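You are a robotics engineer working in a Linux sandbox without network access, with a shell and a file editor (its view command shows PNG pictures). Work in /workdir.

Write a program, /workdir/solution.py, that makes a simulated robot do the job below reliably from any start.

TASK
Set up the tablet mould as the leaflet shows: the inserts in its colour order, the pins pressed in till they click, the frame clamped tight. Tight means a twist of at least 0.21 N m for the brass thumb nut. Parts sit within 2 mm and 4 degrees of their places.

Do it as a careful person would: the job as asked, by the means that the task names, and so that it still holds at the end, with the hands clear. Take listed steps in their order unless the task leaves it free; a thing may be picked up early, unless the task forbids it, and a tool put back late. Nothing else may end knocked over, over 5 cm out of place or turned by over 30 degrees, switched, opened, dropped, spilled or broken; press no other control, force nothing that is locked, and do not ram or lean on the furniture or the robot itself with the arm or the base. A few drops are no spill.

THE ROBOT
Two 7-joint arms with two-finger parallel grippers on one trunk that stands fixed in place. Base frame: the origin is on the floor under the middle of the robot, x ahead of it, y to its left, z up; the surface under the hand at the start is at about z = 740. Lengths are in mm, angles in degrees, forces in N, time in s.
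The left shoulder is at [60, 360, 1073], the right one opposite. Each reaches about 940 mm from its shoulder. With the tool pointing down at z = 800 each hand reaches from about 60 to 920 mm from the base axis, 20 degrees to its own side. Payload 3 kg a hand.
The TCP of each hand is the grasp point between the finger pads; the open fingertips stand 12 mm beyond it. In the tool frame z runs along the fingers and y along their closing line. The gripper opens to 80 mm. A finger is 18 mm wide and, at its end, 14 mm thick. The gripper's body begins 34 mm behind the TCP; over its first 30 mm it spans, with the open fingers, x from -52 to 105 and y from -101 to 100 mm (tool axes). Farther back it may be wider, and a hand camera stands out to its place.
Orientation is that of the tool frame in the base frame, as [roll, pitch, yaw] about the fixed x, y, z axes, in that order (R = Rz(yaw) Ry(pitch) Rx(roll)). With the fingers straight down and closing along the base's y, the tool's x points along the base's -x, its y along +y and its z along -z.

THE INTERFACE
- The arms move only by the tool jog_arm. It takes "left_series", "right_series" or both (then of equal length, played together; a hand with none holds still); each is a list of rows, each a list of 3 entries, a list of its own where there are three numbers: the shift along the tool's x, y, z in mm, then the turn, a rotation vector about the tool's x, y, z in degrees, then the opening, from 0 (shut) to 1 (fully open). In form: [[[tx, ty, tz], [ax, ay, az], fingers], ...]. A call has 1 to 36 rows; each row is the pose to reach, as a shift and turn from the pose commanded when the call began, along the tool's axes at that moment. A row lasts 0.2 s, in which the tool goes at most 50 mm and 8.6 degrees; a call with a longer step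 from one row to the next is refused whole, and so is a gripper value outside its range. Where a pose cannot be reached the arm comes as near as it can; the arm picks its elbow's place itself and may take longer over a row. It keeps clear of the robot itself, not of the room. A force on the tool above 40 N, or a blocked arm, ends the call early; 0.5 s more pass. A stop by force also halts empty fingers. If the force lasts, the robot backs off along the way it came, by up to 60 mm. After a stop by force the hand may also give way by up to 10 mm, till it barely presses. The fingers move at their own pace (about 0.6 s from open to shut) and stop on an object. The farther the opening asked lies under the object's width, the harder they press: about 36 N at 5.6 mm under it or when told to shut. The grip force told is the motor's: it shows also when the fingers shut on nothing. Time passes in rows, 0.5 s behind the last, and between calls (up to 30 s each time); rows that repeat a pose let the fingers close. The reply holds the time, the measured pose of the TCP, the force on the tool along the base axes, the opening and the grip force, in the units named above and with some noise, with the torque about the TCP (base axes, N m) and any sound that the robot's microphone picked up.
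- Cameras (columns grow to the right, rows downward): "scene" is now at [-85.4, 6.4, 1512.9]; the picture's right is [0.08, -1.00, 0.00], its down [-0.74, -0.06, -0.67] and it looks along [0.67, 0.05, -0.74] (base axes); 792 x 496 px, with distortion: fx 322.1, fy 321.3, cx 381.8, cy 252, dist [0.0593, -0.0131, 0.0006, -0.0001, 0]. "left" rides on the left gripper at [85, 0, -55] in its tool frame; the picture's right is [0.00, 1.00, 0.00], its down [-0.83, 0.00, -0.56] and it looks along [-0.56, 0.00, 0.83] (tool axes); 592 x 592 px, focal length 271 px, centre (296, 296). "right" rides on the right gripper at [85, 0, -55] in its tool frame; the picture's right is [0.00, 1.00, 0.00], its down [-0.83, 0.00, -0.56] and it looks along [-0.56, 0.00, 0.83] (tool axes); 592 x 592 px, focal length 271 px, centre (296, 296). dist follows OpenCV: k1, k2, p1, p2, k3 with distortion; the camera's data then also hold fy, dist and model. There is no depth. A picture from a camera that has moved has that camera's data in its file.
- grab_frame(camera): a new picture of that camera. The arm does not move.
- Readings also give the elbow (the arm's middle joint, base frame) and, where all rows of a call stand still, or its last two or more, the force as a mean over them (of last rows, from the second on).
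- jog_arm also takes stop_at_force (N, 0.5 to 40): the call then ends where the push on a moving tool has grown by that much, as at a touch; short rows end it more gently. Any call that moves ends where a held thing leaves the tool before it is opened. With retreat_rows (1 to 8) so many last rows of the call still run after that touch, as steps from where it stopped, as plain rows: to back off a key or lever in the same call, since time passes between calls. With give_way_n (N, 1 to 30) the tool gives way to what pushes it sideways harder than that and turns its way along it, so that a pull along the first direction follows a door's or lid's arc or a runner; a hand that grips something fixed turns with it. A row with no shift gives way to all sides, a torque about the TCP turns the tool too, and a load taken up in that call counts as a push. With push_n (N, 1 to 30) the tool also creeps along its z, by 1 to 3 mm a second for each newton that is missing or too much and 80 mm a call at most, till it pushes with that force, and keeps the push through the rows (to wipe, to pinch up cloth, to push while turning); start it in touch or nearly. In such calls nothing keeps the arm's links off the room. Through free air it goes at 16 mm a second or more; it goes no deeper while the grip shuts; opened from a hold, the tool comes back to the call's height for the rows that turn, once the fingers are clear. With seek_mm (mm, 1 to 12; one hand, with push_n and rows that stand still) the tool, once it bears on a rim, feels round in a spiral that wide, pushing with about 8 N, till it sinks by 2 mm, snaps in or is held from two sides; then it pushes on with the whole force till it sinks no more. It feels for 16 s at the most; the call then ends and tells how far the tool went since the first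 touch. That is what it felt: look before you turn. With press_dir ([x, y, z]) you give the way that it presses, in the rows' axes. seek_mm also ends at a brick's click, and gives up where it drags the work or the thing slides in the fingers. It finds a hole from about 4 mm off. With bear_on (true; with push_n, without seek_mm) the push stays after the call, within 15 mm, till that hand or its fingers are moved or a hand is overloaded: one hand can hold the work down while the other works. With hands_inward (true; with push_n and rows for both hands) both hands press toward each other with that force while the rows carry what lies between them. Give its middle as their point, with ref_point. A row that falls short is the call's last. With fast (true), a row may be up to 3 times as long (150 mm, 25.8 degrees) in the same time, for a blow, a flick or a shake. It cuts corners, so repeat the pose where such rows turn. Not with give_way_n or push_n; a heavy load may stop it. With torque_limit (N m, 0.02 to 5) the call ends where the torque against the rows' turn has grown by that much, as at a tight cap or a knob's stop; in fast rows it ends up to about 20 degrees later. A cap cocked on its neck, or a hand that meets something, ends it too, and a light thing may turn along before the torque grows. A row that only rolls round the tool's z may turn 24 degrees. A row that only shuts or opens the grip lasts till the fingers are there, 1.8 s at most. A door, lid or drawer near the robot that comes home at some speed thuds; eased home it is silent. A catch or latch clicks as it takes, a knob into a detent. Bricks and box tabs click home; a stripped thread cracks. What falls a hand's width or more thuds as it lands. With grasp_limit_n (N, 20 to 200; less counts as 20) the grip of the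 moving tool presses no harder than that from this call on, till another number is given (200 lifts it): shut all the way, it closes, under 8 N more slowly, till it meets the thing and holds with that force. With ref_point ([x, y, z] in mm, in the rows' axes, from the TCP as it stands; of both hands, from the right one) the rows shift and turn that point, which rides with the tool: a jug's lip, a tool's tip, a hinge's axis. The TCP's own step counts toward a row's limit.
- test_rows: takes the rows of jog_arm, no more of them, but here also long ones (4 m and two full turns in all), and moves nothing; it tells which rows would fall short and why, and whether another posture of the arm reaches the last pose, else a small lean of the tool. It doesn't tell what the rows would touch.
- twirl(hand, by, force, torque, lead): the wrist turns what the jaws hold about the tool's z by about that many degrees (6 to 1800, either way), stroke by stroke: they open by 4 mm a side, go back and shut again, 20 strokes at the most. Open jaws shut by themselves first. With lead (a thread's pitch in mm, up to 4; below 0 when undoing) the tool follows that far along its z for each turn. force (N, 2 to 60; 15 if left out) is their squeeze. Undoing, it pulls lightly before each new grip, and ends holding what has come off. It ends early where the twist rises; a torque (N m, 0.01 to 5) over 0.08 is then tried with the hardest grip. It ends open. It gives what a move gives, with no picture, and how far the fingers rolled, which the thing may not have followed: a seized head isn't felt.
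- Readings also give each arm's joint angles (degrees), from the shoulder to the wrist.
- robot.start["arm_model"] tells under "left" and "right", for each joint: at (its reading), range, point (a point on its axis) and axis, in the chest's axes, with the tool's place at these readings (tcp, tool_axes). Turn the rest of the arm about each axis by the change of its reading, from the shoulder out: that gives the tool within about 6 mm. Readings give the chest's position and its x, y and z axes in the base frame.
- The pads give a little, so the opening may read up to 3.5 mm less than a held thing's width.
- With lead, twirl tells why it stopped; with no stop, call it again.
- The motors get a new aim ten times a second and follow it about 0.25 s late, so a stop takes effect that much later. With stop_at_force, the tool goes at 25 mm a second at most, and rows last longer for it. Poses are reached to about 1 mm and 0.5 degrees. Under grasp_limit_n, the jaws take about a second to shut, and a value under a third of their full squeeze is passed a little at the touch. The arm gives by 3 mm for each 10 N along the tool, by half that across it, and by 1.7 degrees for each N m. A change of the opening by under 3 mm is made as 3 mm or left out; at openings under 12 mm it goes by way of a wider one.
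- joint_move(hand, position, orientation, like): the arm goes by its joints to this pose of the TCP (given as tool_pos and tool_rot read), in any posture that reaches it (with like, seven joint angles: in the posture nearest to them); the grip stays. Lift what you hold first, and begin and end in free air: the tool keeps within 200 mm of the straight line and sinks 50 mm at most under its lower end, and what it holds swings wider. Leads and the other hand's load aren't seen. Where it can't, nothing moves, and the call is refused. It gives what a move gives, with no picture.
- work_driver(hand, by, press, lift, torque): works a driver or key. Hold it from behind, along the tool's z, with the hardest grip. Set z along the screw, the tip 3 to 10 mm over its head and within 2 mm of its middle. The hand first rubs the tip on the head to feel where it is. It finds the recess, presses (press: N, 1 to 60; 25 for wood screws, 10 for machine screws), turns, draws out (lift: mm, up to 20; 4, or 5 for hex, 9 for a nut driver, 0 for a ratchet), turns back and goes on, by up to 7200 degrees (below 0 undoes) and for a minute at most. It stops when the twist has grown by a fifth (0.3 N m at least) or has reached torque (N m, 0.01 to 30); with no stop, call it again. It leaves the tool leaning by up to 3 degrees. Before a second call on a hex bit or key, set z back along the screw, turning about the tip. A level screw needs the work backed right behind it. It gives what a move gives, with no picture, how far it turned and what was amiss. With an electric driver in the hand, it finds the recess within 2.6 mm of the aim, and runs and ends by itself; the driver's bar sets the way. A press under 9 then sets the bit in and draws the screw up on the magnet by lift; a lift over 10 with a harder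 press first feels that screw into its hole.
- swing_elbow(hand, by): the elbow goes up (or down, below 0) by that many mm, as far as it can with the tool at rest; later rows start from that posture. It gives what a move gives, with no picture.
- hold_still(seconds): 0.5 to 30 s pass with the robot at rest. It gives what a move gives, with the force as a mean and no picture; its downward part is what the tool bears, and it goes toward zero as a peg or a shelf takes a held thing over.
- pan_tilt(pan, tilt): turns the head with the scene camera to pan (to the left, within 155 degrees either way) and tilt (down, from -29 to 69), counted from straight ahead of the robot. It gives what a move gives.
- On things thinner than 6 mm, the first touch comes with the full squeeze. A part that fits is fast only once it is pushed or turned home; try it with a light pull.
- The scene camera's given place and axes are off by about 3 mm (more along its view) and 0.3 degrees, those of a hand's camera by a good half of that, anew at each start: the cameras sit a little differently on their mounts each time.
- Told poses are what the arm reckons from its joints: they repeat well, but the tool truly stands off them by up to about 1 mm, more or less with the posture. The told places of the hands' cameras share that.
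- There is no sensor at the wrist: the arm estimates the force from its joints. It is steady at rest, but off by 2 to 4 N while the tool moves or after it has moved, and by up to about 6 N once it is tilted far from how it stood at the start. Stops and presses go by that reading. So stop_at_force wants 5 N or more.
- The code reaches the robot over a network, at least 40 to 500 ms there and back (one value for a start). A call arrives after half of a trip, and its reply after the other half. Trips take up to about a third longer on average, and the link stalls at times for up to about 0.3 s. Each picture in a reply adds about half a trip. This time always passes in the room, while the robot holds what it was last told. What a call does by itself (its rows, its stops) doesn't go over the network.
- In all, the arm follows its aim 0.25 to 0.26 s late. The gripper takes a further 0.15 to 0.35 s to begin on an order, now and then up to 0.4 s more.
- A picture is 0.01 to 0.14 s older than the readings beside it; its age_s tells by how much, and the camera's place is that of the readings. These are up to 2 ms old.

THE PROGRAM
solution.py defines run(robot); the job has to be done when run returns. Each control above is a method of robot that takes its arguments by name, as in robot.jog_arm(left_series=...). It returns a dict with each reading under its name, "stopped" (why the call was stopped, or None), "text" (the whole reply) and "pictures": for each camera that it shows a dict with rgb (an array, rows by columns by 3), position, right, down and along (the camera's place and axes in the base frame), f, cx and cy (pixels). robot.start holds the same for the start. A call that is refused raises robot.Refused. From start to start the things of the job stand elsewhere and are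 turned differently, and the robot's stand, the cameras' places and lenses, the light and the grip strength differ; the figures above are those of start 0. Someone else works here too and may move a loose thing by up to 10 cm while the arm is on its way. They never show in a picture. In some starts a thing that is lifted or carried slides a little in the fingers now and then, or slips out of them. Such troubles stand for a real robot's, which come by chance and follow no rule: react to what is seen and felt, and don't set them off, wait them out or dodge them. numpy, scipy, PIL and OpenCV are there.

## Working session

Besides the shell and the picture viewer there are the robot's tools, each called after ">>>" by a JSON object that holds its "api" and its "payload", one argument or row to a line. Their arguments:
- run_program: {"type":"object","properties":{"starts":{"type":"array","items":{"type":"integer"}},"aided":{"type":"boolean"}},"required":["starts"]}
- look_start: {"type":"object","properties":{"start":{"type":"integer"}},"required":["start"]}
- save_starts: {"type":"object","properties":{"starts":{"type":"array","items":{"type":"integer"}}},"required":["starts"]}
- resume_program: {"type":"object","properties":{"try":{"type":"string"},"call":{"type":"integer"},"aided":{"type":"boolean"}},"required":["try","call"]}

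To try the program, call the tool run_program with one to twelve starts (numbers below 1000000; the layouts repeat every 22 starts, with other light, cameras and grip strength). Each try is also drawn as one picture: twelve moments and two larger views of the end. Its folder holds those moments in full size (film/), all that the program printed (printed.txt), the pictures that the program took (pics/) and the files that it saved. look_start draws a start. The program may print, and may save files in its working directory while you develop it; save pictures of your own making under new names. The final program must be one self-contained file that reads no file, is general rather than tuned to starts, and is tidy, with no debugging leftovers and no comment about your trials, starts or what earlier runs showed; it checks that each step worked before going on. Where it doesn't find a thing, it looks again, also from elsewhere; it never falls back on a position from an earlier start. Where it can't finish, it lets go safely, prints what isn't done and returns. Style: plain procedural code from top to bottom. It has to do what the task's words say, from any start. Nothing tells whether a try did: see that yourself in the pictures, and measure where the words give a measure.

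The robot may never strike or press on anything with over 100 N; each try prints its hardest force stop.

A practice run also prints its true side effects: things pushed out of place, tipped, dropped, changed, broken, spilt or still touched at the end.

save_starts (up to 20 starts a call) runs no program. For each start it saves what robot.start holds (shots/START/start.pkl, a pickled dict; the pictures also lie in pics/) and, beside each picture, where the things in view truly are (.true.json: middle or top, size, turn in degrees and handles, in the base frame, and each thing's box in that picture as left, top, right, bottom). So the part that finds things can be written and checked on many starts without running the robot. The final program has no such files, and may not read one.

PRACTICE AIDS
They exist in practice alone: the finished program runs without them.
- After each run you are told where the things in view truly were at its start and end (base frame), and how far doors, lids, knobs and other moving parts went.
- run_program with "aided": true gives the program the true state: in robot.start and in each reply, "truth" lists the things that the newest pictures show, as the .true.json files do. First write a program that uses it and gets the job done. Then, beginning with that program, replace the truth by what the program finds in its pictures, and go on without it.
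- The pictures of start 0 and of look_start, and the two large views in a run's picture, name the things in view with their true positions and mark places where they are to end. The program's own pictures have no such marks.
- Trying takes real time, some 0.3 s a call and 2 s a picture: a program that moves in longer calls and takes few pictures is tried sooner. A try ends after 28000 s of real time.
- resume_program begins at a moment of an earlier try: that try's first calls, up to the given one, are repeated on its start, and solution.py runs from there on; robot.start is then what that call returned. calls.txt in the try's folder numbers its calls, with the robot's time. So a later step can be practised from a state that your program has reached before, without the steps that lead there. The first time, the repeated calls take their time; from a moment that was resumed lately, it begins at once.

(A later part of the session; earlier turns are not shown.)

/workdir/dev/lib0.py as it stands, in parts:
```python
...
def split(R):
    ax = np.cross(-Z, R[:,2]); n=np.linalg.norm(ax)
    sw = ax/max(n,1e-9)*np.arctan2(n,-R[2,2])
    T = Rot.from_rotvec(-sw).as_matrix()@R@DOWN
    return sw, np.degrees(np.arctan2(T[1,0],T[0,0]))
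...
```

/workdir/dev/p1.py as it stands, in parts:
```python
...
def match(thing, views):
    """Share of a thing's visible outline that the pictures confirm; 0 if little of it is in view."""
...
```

```bash
cd /workdir; ls runs | tail -12; head -c 3500 all.txt; echo; cat dev/lib0.py | head -80; ls runs/013_start0 runs/013_start0/pics; cat shots/0/pics/000_right.true.json | head -c 1500
```

```text
009_start0
010_start0
011_start0
012_start0
013_start0
013_start12
013_start15
013_start16
013_start2
013_start21
013_start7
013_start8
--- 0 [553.2, 297.5, 1036.4] [602.3, -136.0, 995.1] [4.6, 48.0]
   aluminium moul 674 8 767 | -90 0 
   arched mould i 687 247 749 | 22 0 
   brass thumb nu 755 -269 748 | 48 0 
   brass thumb nu 780 -98 748 | 117 0 
   clamp frame    565 -5 745 | -90 0 
   core pin       488 34 746 | 17 84 
   core pin       509 -49 751 | -161 98 
   core pin       685 -368 746 | -90 84 
   core pin       836 -213 746 | 60 84 
   oblong mould i 740 347 749 | -116 0 
   oval mould ins 593 233 749 | -86 0 
   pin block      570 -285 750 | -90 0 
   pointed mould  536 347 749 | 179 0 
   tablet mould l 929 45 873 | -84 0 
   wax heart      681 -450 749 | -78 0 
   wax macaron    580 -445 750 | -90 0 
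--- 1 [506.7, 181.5, 1086.6] [513.9, -252.9, 1002.9] [10.0, 49.4]
   aluminium moul 589 56 767 | -91 0 
   arched mould i 499 313 749 | 178 0 
   brass thumb nu 560 -201 748 | 19 0 
   brass thumb nu 693 -266 748 | -74 0 
   clamp frame    462 54 745 | -91 0 
   core pin       473 -142 746 | -90 84 
   core pin       572 -276 746 | -126 84 
   core pin       677 -98 746 | 92 84 
   core pin       695 -171 746 | -91 84 
   oblong mould i 693 334 749 | -178 0 
   oval mould ins 577 357 749 | 165 0 
   pin block      470 -235 750 | -90 0 
  ?? {'name': 'pink gift box inner wall', 'centre': [550.0, -474.0, 741.0], 'handles': [[550.0, -463.0, 741.0]], 'moves': 'turns', 'axis': [1.0, 0.0, 0.0], 'pivot': [550.0, -494.0, 741.0], 'now': 0.0, 'shut_open': [90.0, 0.0], 'box': [67, 163, 146, 283]}
   pointed mould  451 464 749 | 159 0 
   wax heart      581 -400 749 | -78 0 
   wax macaron    480 -395 750 | -90 0 
--- 2 [644.6, 247.3, 1071.8] [561.6, -343.6, 1068.5] [2.5, 44.1]
   aluminium moul 789 35 767 | -92 0 
   arched mould i 794 300 749 | 140 0 
   brass thumb nu 611 -360 748 | -36 0 
   brass thumb nu 614 -236 748 | 163 0 
   clamp frame    665 45 745 | -90 0 
   core pin       599 -172 746 | 152 84 
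   core pin       635 -61 754 | 44 106 
   core pin       685 -332 746 | 73 84 
   core pin       930 -269 746 | 96 84 
   oblong mould i 818 405 749 | 112 0 
   oval mould ins 644 270 749 | 38 0 
   pin block      670 -235 750 | -90 0 
  ?? {'name': 'pink gift box right front ear', 'centre': [654.0, -518.0, 741.0], 'handles': [[658.0, -500.0, 741.0]], 'moves': 'turns', 'axis': [1.0, 0.0, 0.0], 'pivot': [653.0, -543.0, 741.0], 'now': -0.0, 'shut_open': [90.0, 0.0], 'box': [163, 240, 201, 261]}
   pointed mould  638 389 749 | 159 0 
   wax heart      781 -400 749 | -78 0 
   wax macaron    680 -395 750 | -90 0 
--- 3 [642.8, 180.7, 1078.2] [486.3, -210.7, 991.1] [6.4, 47.4]
   aluminium moul 686 37 767 | -88 0 
   arched mould i 682 326 749 | -79 0 
   brass thumb nu 688 -202 748 | -139 0 
   brass thumb nu 798 -183 748 | -154 0 
   clamp frame    550 48 745 | -92 0 
   core pin       618 -181 746 | 163 84 
   core pin       730 -286 746 | -173 84 
   core pin       745 -199 746 | 68 84 
   core pin       807 -370 746 | 144 84 
   oblong mould i 771 363 749 | 2 0 
   oval mould ins 545 320 749 | 104 0 
   pin block      570 -235 750 | -90 0 
  ?? {'name': 'pink gift box inner wall', 'centre': [650.0, -474.0, 741.0], 'handles': [[650.0, -463.0, 741.0]], 'moves': 'turns', 'axis': [1.0, 0.0, 0.0], 'pivot': [650.0, -493.0, 741.0], 'now': 0.0, 'shut_open': [90.0, 0.0], 'box': [79, 275, 144, 356]}
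   pointed mould  596 415 749 | 97 0 
   wax heart      681 -400 749 | -78 0 
   wax macaron    580 -395 750 | -90 0 
--- 4 [525.4, 300.1, 999.5] [490.8, -197.4, 1046.6] [3.4, 45
import numpy as np, cv2, time, pickle
from scipy.spatial.transform import Rotation as Rot
np.set_printoptions(precision=1, suppress=True, linewidth=160)
S = {}
SIDE = {'left': 1, 'right': -1}
def upd(r):
    if 'left_tool_pos' in r: S['r'] = r
    if 'truth' in r: S['truth'] = r['truth']
    return r
def pose(h):
    r = S['r']
    return np.array(r[h+'_tool_pos'], float), Rot.from_euler('xyz', r[h+'_tool_rot'], degrees=True).as_matrix()
def Rz(a): return Rot.from_euler('z', a, degrees=True).as_matrix()
def Ry(a): return Rot.from_euler('y', a, degrees=True).as_matrix()
def Rx(a): return Rot.from_euler('x', a, degrees=True).as_matrix()
DOWN = np.diag([-1., 1, -1]); Z=np.array([0,0,1.])
def down(yaw=0, lean=0):
    return Rz(yaw) @ DOWN @ Ry(-lean)
def split(R):
    ax = np.cross(-Z, R[:,2]); n=np.linalg.norm(ax)
    sw = ax/max(n,1e-9)*np.arctan2(n,-R[2,2])
    T = Rot.from_rotvec(-sw).as_matrix()@R@DOWN
    return sw, np.degrees(np.arctan2(T[1,0],T[0,0]))
def az(h,p): return np.degrees(np.arctan2(p[1]-360*SIDE[h],p[0]-60))
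def near(a,b): return a+360*np.round((b-a)/360)
def rows_to(h, p, R, g, step=45, astep=8):
    p0, R0 = pose(h); p=np.array(p,float)
    s0,y0=split(R0); s1,y1=split(R)
    y0=near(y0,az(h,p0)+SIDE[h]*S['r'][h+'_joint angles'][6])
    y1=near(y1,az(h,p)-45*SIDE[h])
    n = int(max(1, np.ceil(np.linalg.norm(p-p0)/step), np.ceil(np.hypot(np.degrees(np.linalg.norm(s1-s0)),y1-y0)/astep)))
    rows=[]
    for k in range(1,n+1):
        t=k/n
        Rk=Rot.from_rotvec(s0+(s1-s0)*t).as_matrix()@down(y0+(y1-y0)*t)
        rows.append([(R0.T@(p-p0)*t).tolist(), Rot.from_matrix(R0.T@Rk).as_rotvec(degrees=True).tolist(), g])
    return rows
BASE={'text','time_s','chest position','chest axes','head pan, tilt'}|{h+k for h in SIDE for k in ('_tool_pos','_tool_rot','_contact_force','_ft_torque','_gripper_width','_finger_force','_joint angles','_elbow')}
def extra(r):
    return {k:v for k,v in r.items() if k not in BASE and k not in('truth','pictures') and 'joints allow' not in k and not k.startswith('stop') and 'mean force' not in k}
def rep(h,r,tag):
    print(tag, h[0], pose(h)[0], 'F', r[h+'_contact_force'], 'T', r[h+'_ft_torque'], 'w', r[h+'_gripper_width'], r[h+'_finger_force'], (r['stopped'] or '')[:110].replace('the force on the tool',''), 't', r['time_s'], extra(r) or '')
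def move(h, p, R=None, g=None, step=45, hold=1, quiet=False, **kw):
    if R is None: R = pose(h)[1]
    if g is None: g = S.get('g'+h, 80)
    S['g'+h] = g
    rows = rows_to(h, p, R, g/80, step)
    rows = rows + [rows[-1]]*hold
    r = upd(S['robot'].jog_arm(**{h+'_series': rows[:36]}, **kw))
    if len(rows) > 36 and not r['stopped']: return move(h, p, R, g, step, hold, quiet, **kw)
    p1, R1 = pose(h)
    e=np.linalg.norm(Rot.from_matrix(R1.T@R).as_rotvec(degrees=True))
    if not r['stopped'] and np.linalg.norm(p1-p)>1.5 and e<1 and not kw and not S.get('again'):
        S['again']=1; r=move(h,p,R,g,step,hold,quiet); S['again']=0; return r
    if not quiet or e>1 or np.linalg.norm(p1-p)>2 or r['stopped']: rep(h,r,f'move err {p1-p} {e:.1f}')
    return r
def go(h,p,R=None,g=None,**kw): return move(h,p,R,g,quiet=True,**kw)
def grip(h,g,**kw):
    S['g'+h]=g
    r=upd(S['robot'].jog_arm(**{h+'_series':[[[0,0,0],[0,0,0],g/80]]},**kw)); rep(h,r,'grip'); return r
def pic(c):
    r = upd(S['robot'].grab_frame(camera=c))
    return r['pictures'][c]
def init(robot):
    S['robot'] = robot; S['r'] = robot.start; S['truth']=robot.start.get('truth')
    for h in SIDE: S['g'+h]=min(80,robot.start[h+'_gripper_width']) if robot.start[h+'_finger_force']<5 else 0
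def things(name):
    return [t for t in S['truth'] if name in t['name'] and 'yaw' in t]
def show(name):
    for t in things(name): print('   ',t['name'],t['centre'],t['yaw'],t['tilt'])
def u(a): return np.array([np.cos(np.radians(a)),np.sin(np.radians(a)),0])

def press(h,n,rows=5,**kw):
    r=upd(S['robot'].jog_arm(**{h+'_series':[[[0,0,0],[0,0,0],S['g'+h]/80]]*rows},push_n=n,**kw)); rep(h,r,'press'); return r
runs/013_start0:
calls.txt
film
film.png
meta.pkl
pics
printed.txt
solution.py

runs/013_start0/pics:
000_left.json
000_left.png
000_right.json
000_right.png
000_scene.json
000_scene.png
002_left.json
002_left.png
003_right.json
003_right.png
004_scene.json
004_scene.png
006_left.json
006_left.png
008_left.json
008_left.png
011_left.json
011_left.png
013_left.json
013_left.png
017_left.json
017_left.png
019_left.json
019_left.png
022_right.json
022_right.png
025_right.json
025_right.png
028_right.json
028_right.png
030_right.json
030_right.png
032_right.json
032_right.png
035_right.json
035_right.png
037_right.json
037_right.png
039_right.json
039_right.png
042_right.json
042_right.png
044_right.json
044_right.png
{"time_s": 0.0, "things": [{"name": "aluminium mould carrier", "centre": [674.0, 8.0, 767.0], "size": [336.0, 100.0, 55.0], "yaw": -90.0, "tilt": 0, "foot_top_z": [740.0, 795.0], "box": [274, 223, 578, 302]}, {"name": "arched mould insert", "centre": [687.0, 247.0, 749.0], "size": [52.0, 74.0, 18.0], "yaw": 22.0, "tilt": 0, "foot_top_z": [740.0, 758.0], "box": [557, 255, 592, 302]}, {"name": "pointed mould insert", "centre": [536.0, 347.0, 749.0], "size": [52.0, 74.0, 18.0], "yaw": 179.0, "tilt": 0, "foot_top_z": [740.0, 758.0]}, {"name": "oval mould insert", "centre": [593.0, 233.0, 749.0], "size": [52.0, 74.0, 18.0], "yaw": -86.0, "tilt": 0, "foot_top_z":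 [740.0, 758.0]}, {"name": "oblong mould insert", "centre": [740.0, 347.0, 749.0], "size": [52.0, 74.0, 18.0], "yaw": -116.0, "tilt": 0, "foot_top_z": [740.0, 758.0]}, {"name": "clamp frame", "centre": [565.0, -5.0, 745.0], "size": [326.0, 86.0, 10.0], "yaw": -90.0, "tilt": 0, "foot_top_z": [740.0, 750.0], "box": [261, 117, 592, 211]}, {"name": "core pin", "centre": [488.0, 34.0, 746.0], "size": [15.0, 15.0, 52.0], "yaw": 17.0, "tilt": 84, "foot_top_z": [734.0, 759.0], "box": [459, 45, 533, 86]}, {"name": "core pin", "centre": [836.0, -213.0, 746.0], "size": [15.0, 15.0, 52.0], "yaw": 60.0, "tilt": 84, "foot_top_z": [736.0, 756.0], "box": [230, 345, 263, 360]}, {"name": "core pin", "centre": [685.0, -368.0, 746.0], "size": [15.0, 15.0, 52.0], "yaw": -90.0, "tilt": 84, "foot_top_z": [736.0, 756.0], "box": [92, 265, 136, 279]
```

View /workdir/start0/pics/000_scene.png

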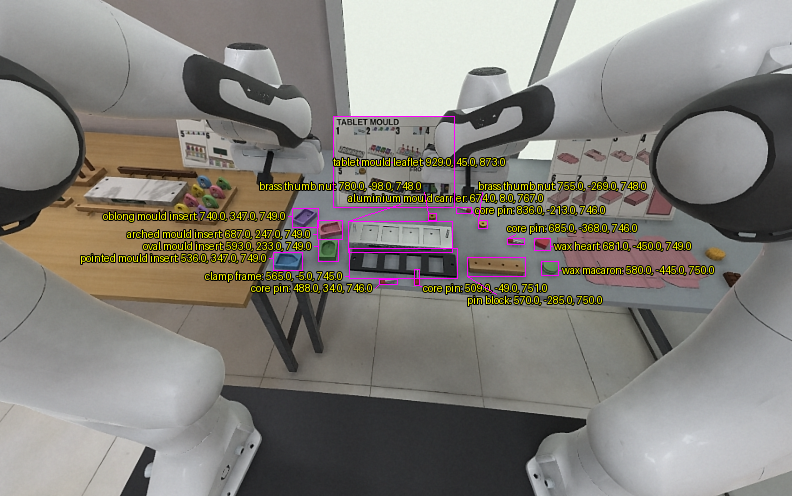

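```bash
cd /workdir; for f in e4 e5 e6 e7; do echo "## $f"; cat dev/$f.py; done; cat runs/009_start0/printed.txt | cut -c1-260 | head -50
```

```text
## e4
def run(robot):
    init(robot)
    A,B='right','left'
    RA=down(90,60); PA=np.array([560,-20,870.])
    move(A,PA,RA); print(S['r'][A+'_joint angles'])
    d=RA@np.array([np.cos(np.radians(6.5)),0,np.sin(np.radians(6.5))])
    G=PA+RA[:,2]*6.9-d*24
    RB=down(-90,53.5)
    PB=G-RB[:,2]*3
    move(B,PB-RB[:,2]*60,RB,35); print(S['r'][B+'_joint angles'])
    pic(B); pic(A)
    move(B,PB,step=10)
    pic(B); pic(A); pic('scene')
    grip(B,0,grasp_limit_n=60)
    grip(A,30)
    move(A,PA-RA[:,2]*60,step=15)
    pic(B); pic(A); show('core')
## e5
A,B='right','left'
def put(y,seek):
    R=down(0,30); G=np.array([692,y,792.])
    P=G-3*R[:,2]
    go(B,pose(B)[0]+[0,40,20])
    go(B,P+[0,0,60],R); go(B,P+[0,0,16]); pic(B)
    d=(R.T@-Z).tolist()
    if seek: press(B,25,5,press_dir=d,seek_mm=4)
    else:
        move(B,P+[0,0,-4],step=1,stop_at_force=25)
    print('goal',P)
    grip(B,30)
    go(B,pose(B)[0]+[0,0,60]); pic(B); show('core')
def fetch(c,a,sl,flip):
    d=u(a)*np.cos(np.radians(sl))+Z*np.sin(np.radians(sl)); c=np.array(c,float)
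    P=c+(4 if sl<0 else -1)*d; P[2]=753 if sl<0 else 755
    go(B,[560,300,900],down())
    go(A,[P[0],P[1],850],down(a+180*(not flip)),26)
    go(A,P,step=15,stop_at_force=15)
    p0,R0=pose(A)
    grip(A,0)
    dl=R0.T@d; dl[1]=0; cl=R0.T@(c-p0); cl[1]=0
    go(A,[P[0],P[1],850])
    RA=down(-90,-60) if flip else down(90,60); PA=np.array([560,-20,870.])
    move(A,PA,RA)
    d=RA@dl; G=PA+RA@cl-20*d
    RB=down(-90,30+np.degrees(np.arctan2(-d[1],-d[2])))
    PB=G-RB[:,2]*3
    go(B,PB-RB[:,2]*60,RB,35)
    move(B,PB,step=10)
    grip(B,0)
    grip(A,30)
    go(A,PA-RA[:,2]*60,step=15)
    go(A,[560,-250,900],down())
def run(robot):
    init(robot)
    go(A,[560,-250,900],down())
    put(109.5,True)
    fetch([836,-213,746],63,-6.5,True); put(41.5,False)
    fetch([488,34,746],-73,-6.5,False); put(-26.5,True)
    fetch([509,-49,751],-3,8,True); put(-94.5,False)
## e6
def zs(tag): print(tag,[(t['centre'][1],t['centre'][2],t['tilt']) for t in things('core')],[(t['centre'],t['tilt']) for t in things('frame')], S['r']['time_s'])
def run(robot):
    init(robot)
    h='left'
    zs('0')
    go(h,[650,0,880],down(0,10),34); pic(h); zs('a')
    upd(robot.hold_still(seconds=5)); zs('b')
    go(h,[565,-5,850],down(),34); zs('c')
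    go(h,[565,-5,753],step=15,stop_at_force=15); zs('d')
    grip(h,0); zs('e')
    go(h,[565,-5,825],step=15); zs('f')
    go(h,[674,7.5,825]); zs('g')
    move(h,[674,7.5,783],step=2,stop_at_force=12); zs('h')
## e7
def zs(tag): print('   ',tag,'pins',[t['centre'][2] for t in things('core')],'frame',[(t['centre'],t['tilt']) for t in things('frame')],'nuts',[(t['centre'],t['yaw']) for t in things('nut')],'car',[(t['centre'],t['yaw']) for t in things('carrier')])
def tw(h,by,**kw):
    t=time.time(); r=upd(S['robot'].twirl(hand=h,by=by,**kw)); rep(h,r,f'twirl {kw} {time.time()-t:.0f}s'); zs('')
def run(robot):
    init(robot)
    h='left'
    grip(h,28)
    go(h,[674,7.5,850])
    go(h,[692,-94.5,830],down(),0)
    go(h,[692,-94.5,820])
    press(h,25,10); zs('pin')
    go(h,[692,-94.5,850]); pic(h)
    go(h,[560,300,900])
    h='right'
    go(h,[755,-269,830],down(-6),45)
    go(h,[755,-269,756],step=15)
    grip(h,0)
    go(h,[755,-269,830])
    go(h,[674,-144.5,830]); go(h,[674,-144.5,815])
    press(h,8,5,seek_mm=3)
    tw(h,1440,lead=1.25,torque=0.07)
    go(h,pose(h)[0]+[0,0,50])
    go(h,[780,-98,850],down(27-36),45)
    go(h,[780,-98,756],step=15)
    grip(h,0)
    go(h,[780,-98,840])
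    go(h,[674,159.5,840],down(20)); go(h,[674,159.5,815])
    press(h,8,5,seek_mm=3)
    tw(h,1440,lead=1.25,torque=0.07)
    pic(h)
press l [689.8 109.8 793.2] F [-0.6, 0.6, 1.7] T [-0.1, 0.39, 0.02] w 14.1 36.0 stopped in row 5 (left hand): it sank and bears again, or is held from two sides; the commanded pose is now th t 131.9 {'the left tool went since the first touch': [-0.7, -0.3, -8.
goal [690.5 109.5 794.6]
grip l [690.7 110.  793.4] F [0.3, 0.4, 0.5] T [-0.07, 0.3, -0.01] w 30.0 0.1  t 133.1 
    core pin [488.0, 34.0, 746.0] 17.0 84
    core pin [836.0, -213.0, 746.0] 60.0 84
    core pin [692.0, 110.0, 772.0] 7.0 1
    core pin [509.0, -49.0, 751.0] -161.0 98
grip r [ 837.7 -209.3  753.9] F [0.9, -2.2, -0.5] T [0.18, 0.09, -0.01] w 8.6 36.1  t 144.5 
move err [ 0.4 -0.2 -0.6] 0.4 r [560.4 -20.2 869.4] F [0.3, -1.2, 0.7] T [0.09, 0.07, 0.03] w 8.6 35.6  t 150.9 
move err [ 0.1 -0.5  0.1] 0.1 l [560.1  -1.4 889.9] F [1.3, 2.0, 0.7] T [-0.29, 0.15, -0.08] w 35.0 0.0  t 156.6 
grip l [560.3  -1.4 889.9] F [2.3, 1.3, 0.3] T [-0.29, 0.09, -0.11] w 14.1 36.3  t 157.8 
grip r [560.4 -19.8 869.3] F [-2.3, -1.6, -0.3] T [0.29, -0.14, -0.19] w 29.6 0.1  t 158.9 
move err [0.7 0.5 5.4] 0.3 l [691.2  42.  796. ] F [0.2, 1.4, 10.4] T [-0.02, 0.25, 0.11] w 14.1 36.4  t 174.7 {'heard': 'snap'}
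goal [690.5  41.5 794.6]
grip l [691.3  42.1 796. ] F [-0.4, 0.6, 0.5] T [-0.04, 0.19, 0.11] w 30.0 0.0  t 176.2 
    core pin [488.0, 34.0, 746.0] 17.0 84
    core pin [691.0, 41.0, 772.0] -9.0 1
    core pin [692.0, 110.0, 772.0] 7.0 0
    core pin [509.0, -49.0, 751.0] -161.0 98
grip r [489.   30.3 753.5] F [0.0, -1.5, -2.1] T [0.08, 0.08, 0.09] w 8.7 36.3  t 190.9 
move err [ 0.4 -0.1  0.2] 0.2 r [560.4 -20.1 870.2] F [-0.4, -2.7, 0.3] T [0.12, -0.04, -0.06] w 8.7 36.1  t 194.8 
move err [-0.4 -0.2 -0.1] 0.1 l [559.6  -1.5 889.7] F [2.5, 1.7, 1.1] T [-0.37, 0.09, -0.24] w 35.0 0.1  t 200.7 
grip l [559.8  -1.4 889.7] F [3.2, 1.3, 1.0] T [-0.3, 0.06, -0.17] w 14.1 35.9  t 201.8 
grip r [560.2 -19.6 870.1] F [-0.7, -1.5, 0.0] T [0.17, 0.03, -0.15] w 29.8 0.1  t 203.0 
press l [691.2 -26.4 794.5] F [-1.6, 1.2, 2.1] T [-0.08, 0.26, 0.01] w 14.1 35.6 stopped in row 5 (left hand): it sank and bears again, or is held from two sides; the commanded pose is now th t 217.4 {'the left tool went since the first touch': [0.1, 0.2, -8.9
goal [690.5 -26.5 794.6]
grip l [691.7 -26.2 793.4] F [0.0, 0.5, 1.5] T [-0.1, 0.22, 0.0] w 30.0 0.1  t 218.6 
    core pin [692.0, -27.0, 772.0] 80.0 1
    core pin [691.0, 41.0, 772.0] -9.0 1
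    core pin [692.0, 110.0, 772.0] 7.0 0
    core pin [509.0, -49.0, 751.0] -161.0 98
grip r [508.5 -48.9 754.9] F [0.0, -1.2, -1.3] T [0.14, 0.04, -0.05] w 8.6 35.8  t 229.8 
move err [0.7 0.  0.7] 0.4 r [560.7 -20.  870.7] F [0.6, -1.7, -1.3] T [0.35, 0.12, 0.12] w 8.6 36.4  t 234.8 
move err [0.5 1.5 0.1] 0.3 l [560.5  -0.2 884.4] F [2.1, 6.2, 4.0] T [-0.37, 0.04, -0.1] w 35.0 0.2  t 241.5 
grip l [560.9  -0.7 884.8] F [1.2, 5.8, 3.9] T [-0.42, 0.02, -0.18] w 13.9 36.0  t 242.8 
grip r [563.  -23.  869.1] F [2.7, -6.4, -3.9] T [0.14, -0.1, -0.08] w 29.1 0.1  t 244.0 
move err [-0.1  0.1  6.6] 0.3 l [690.4 -94.4 797.2] F [-3.5, 4.2, 14.6] T [0.02, 0.2, 0.06] w 13.9 36.1  t 261.3 {'heard': 'snap'}
goal [690.5 -94.5 794.6]
grip l [690.2 -94.4 797.1] F [-0.5, 1.0, 0.8] T [-0.12, 0.17, 0.04] w 29.8 0.0  t 263.3 
    core pin [692.0, -27.0, 772.0] 80.0 1
    core pin [691.0, 41.0, 772.0] -9.0 1
    core pin [692.0, 110.0, 772.0] 7.0 0
    core pin [692.0, -95.0, 772.0] -11.0 1
```

```bash
cd /workdir; python3 - <<'E'
import re
cur=None
for l in open('all.txt'):
    if l.startswith('---'): print(); print(l.split()[1],end=': '); continue
    m=re.match(r'\s+(.{14}) (-?\d+) (-?\d+) (\d+) \| (-?\d+) (\d+)',l)
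    if not m: continue
    n=m.group(1).strip()
    k={'aluminium moul':'C','clamp frame':'F','core pin':'p','brass thumb nu':'n','pin block':'B','tablet mould l':'L'}.get(n)
    if k is None and 'moul' in n: k='i'
    if k: print(k+m.group(2)+','+m.group(3)+('@'+m.group(5) if k in 'Cp' else '')+('t'+m.group(6) if k=='p' and m.group(6)!='84' else ''),end=' ')
E
```

```text
0: C674,8@-90 i687,247 n755,-269 n780,-98 F565,-5 p488,34@17 p509,-49@-161t98 p685,-368@-90 p836,-213@60 i740,347 i593,233 B570,-285 i536,347 L929,45 
1: C589,56@-91 i499,313 n560,-201 n693,-266 F462,54 p473,-142@-90 p572,-276@-126 p677,-98@92 p695,-171@-91 i693,334 i577,357 B470,-235 i451,464 
2: C789,35@-92 i794,300 n611,-360 n614,-236 F665,45 p599,-172@152 p635,-61@44t106 p685,-332@73 p930,-269@96 i818,405 i644,270 B670,-235 i638,389 
3: C686,37@-88 i682,326 n688,-202 n798,-183 F550,48 p618,-181@163 p730,-286@-173 p745,-199@68 p807,-370@144 i771,363 i545,320 B570,-235 i596,415 
4: C730,71@-87 i901,367 n723,-196 n850,-294 F605,45 p553,-123@-162 p554,-247@-112 p731,-262@55 p851,-53@58 i784,346 i594,304 B620,-235 i624,406 
5: C690,95@-90 i716,368 n708,-231 n837,-224 F565,95 p601,-108@-160 p612,-129@-42 p627,-200@-123 p696,-147@135 i823,403 i603,462 B570,-185 i555,341 
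6: C633,36@-89 i632,315 n655,-208 n803,-326 F501,67 p463,-208@-161 p596,-283@153 p720,-243@-175 p733,22@-73 i550,431 i508,302 B520,-235 i685,409 
7: C805,145@100 i761,455 n830,-70 n921,-197 F665,95 p593,-53@-168 p643,48@-74t102 p674,69@-14t98 p752,-223@-12 i915,390 i670,355 B670,-185 i660,447 
8: C712,156@-90 i703,401 n676,-184 n847,-41 F553,129 p516,-86@-148 p552,-242@14 p579,-227@-136 p658,-113@-165 i740,494 i591,388 B570,-135 i559,504 
9: C799,48@-96 i797,319 n617,-395 n757,-316 F665,45 p614,-209@-95 p622,-310@123 p746,-224@-128 p854,-201@-38 i664,280 i919,275 B670,-235 i624,405 
10: C647,37@-83 i623,397 n670,-288 n695,-225 F515,45 p445,47@170 p463,-200@-167 p541,-340@10 p561,-212@129 i772,380 i585,302 B520,-235 i477,386 L896,60 
11: C700,136@-91 i695,420 n665,-118 n792,-211 F554,173 p604,-8@-157 p610,-189@102 p682,-215@92 p803,-149@-64 i810,497 i783,373 B570,-135 i559,436 
12: C625,139@-90 i713,409 n455,-168 n732,-55 F499,164 p492,-228@21 p612,-114@-85 p729,209@-168 p737,-203@-98 i795,472 i498,435 B520,-135 i615,387 L867,209 
13: C809,148@-90 i774,378 n834,-168 n902,-117 F689,141 p608,89@116 p728,-244@124 p732,-166@-84 p766,-91@158 i771,476 i638,377 B670,-135 i661,485 
14: C692,136@-90 i582,458 n626,-85 n681,-205 F494,83 p453,-233@-80 p589,3@146 p600,-201@-163 p752,-133@-76 i712,405 i543,306 B520,-185 i477,438 L887,175 
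15: C788,33@93 i803,292 n690,-230 n852,-178 F639,78 p552,-70@128 p684,-39@17t106 p698,120@21 p720,-177@-114 i799,407 i666,325 B620,-185 i630,498 
16: C640,45@-90 i775,358 n471,-362 n738,95 F515,49 p460,-155@-105 p466,38@-138t103 p533,94@77t97 p592,-260@-24 i604,506 i504,274 B520,-235 i576,360 
17: C640,45@-90 i512,323 n709,-170 n826,-257 F522,80 p457,-8@-161 p588,-311@-170 p653,-219@-116 p721,-90@171 i573,432 i682,406 B520,-235 i698,298 
18: C778,19@-89 i745,292 n536,-120 n866,-294 F632,55 p642,-51@-81t86 p687,-158@54 p713,-231@-102 p824,-223@-83 i885,357 i610,281 B620,-235 i684,402 
19: C640,95@-90 i728,355 n746,2 n778,-105 F526,100 p597,-236@-118 p653,-134@88 p724,-182@-93 p728,198@71 i784,454 i595,389 B520,-185 i494,451 
20: C736,137@-93 i730,350 n570,-379 n731,-244 F610,98 p568,-78@-165t96 p674,-235@178 p704,-88@-138 p748,-187@-130 i680,440 i593,317 B620,-185 i835,401 
21: C735,146@-90 i735,408 n767,-83 n768,-194 F615,145 p596,119@23t68 p607,174@99 p617,-9@173t90 p704,-93@166 i886,393 i628,358 B620,-135 i607,504 
22: C674,8@-90 i687,247 n755,-269 n780,-98 F565,-5 p488,34@17 p509,-49@-161t98 p685,-368@-90 p836,-213@60 i740,347 i593,233 B570,-285 i536,347 
23: C589,56@-91 i499,313 n560,-201 n693,-266 F462,54 p473,-142@-90 p572,-276@-126 p677,-98@92 p695,-171@-91 i693,334 i577,357 B470,-235 i451,464 L829,68 
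24: C789,35@-92 i794,300 n611,-360 n614,-236 F665,45 p599,-172@152 p635,-61@44t106 p685,-332@73 p930,-269@96 i818,405 i644,270 B670,-235 i638,389 
25: C686,36@-88 i682,326 n688,-202 n798,-183 F550,48 p618,-181@163 p730,-286@-174 p745,-199@68 p807,-370@144 i771,363 i545,320 B570,-235 i596,414 
```

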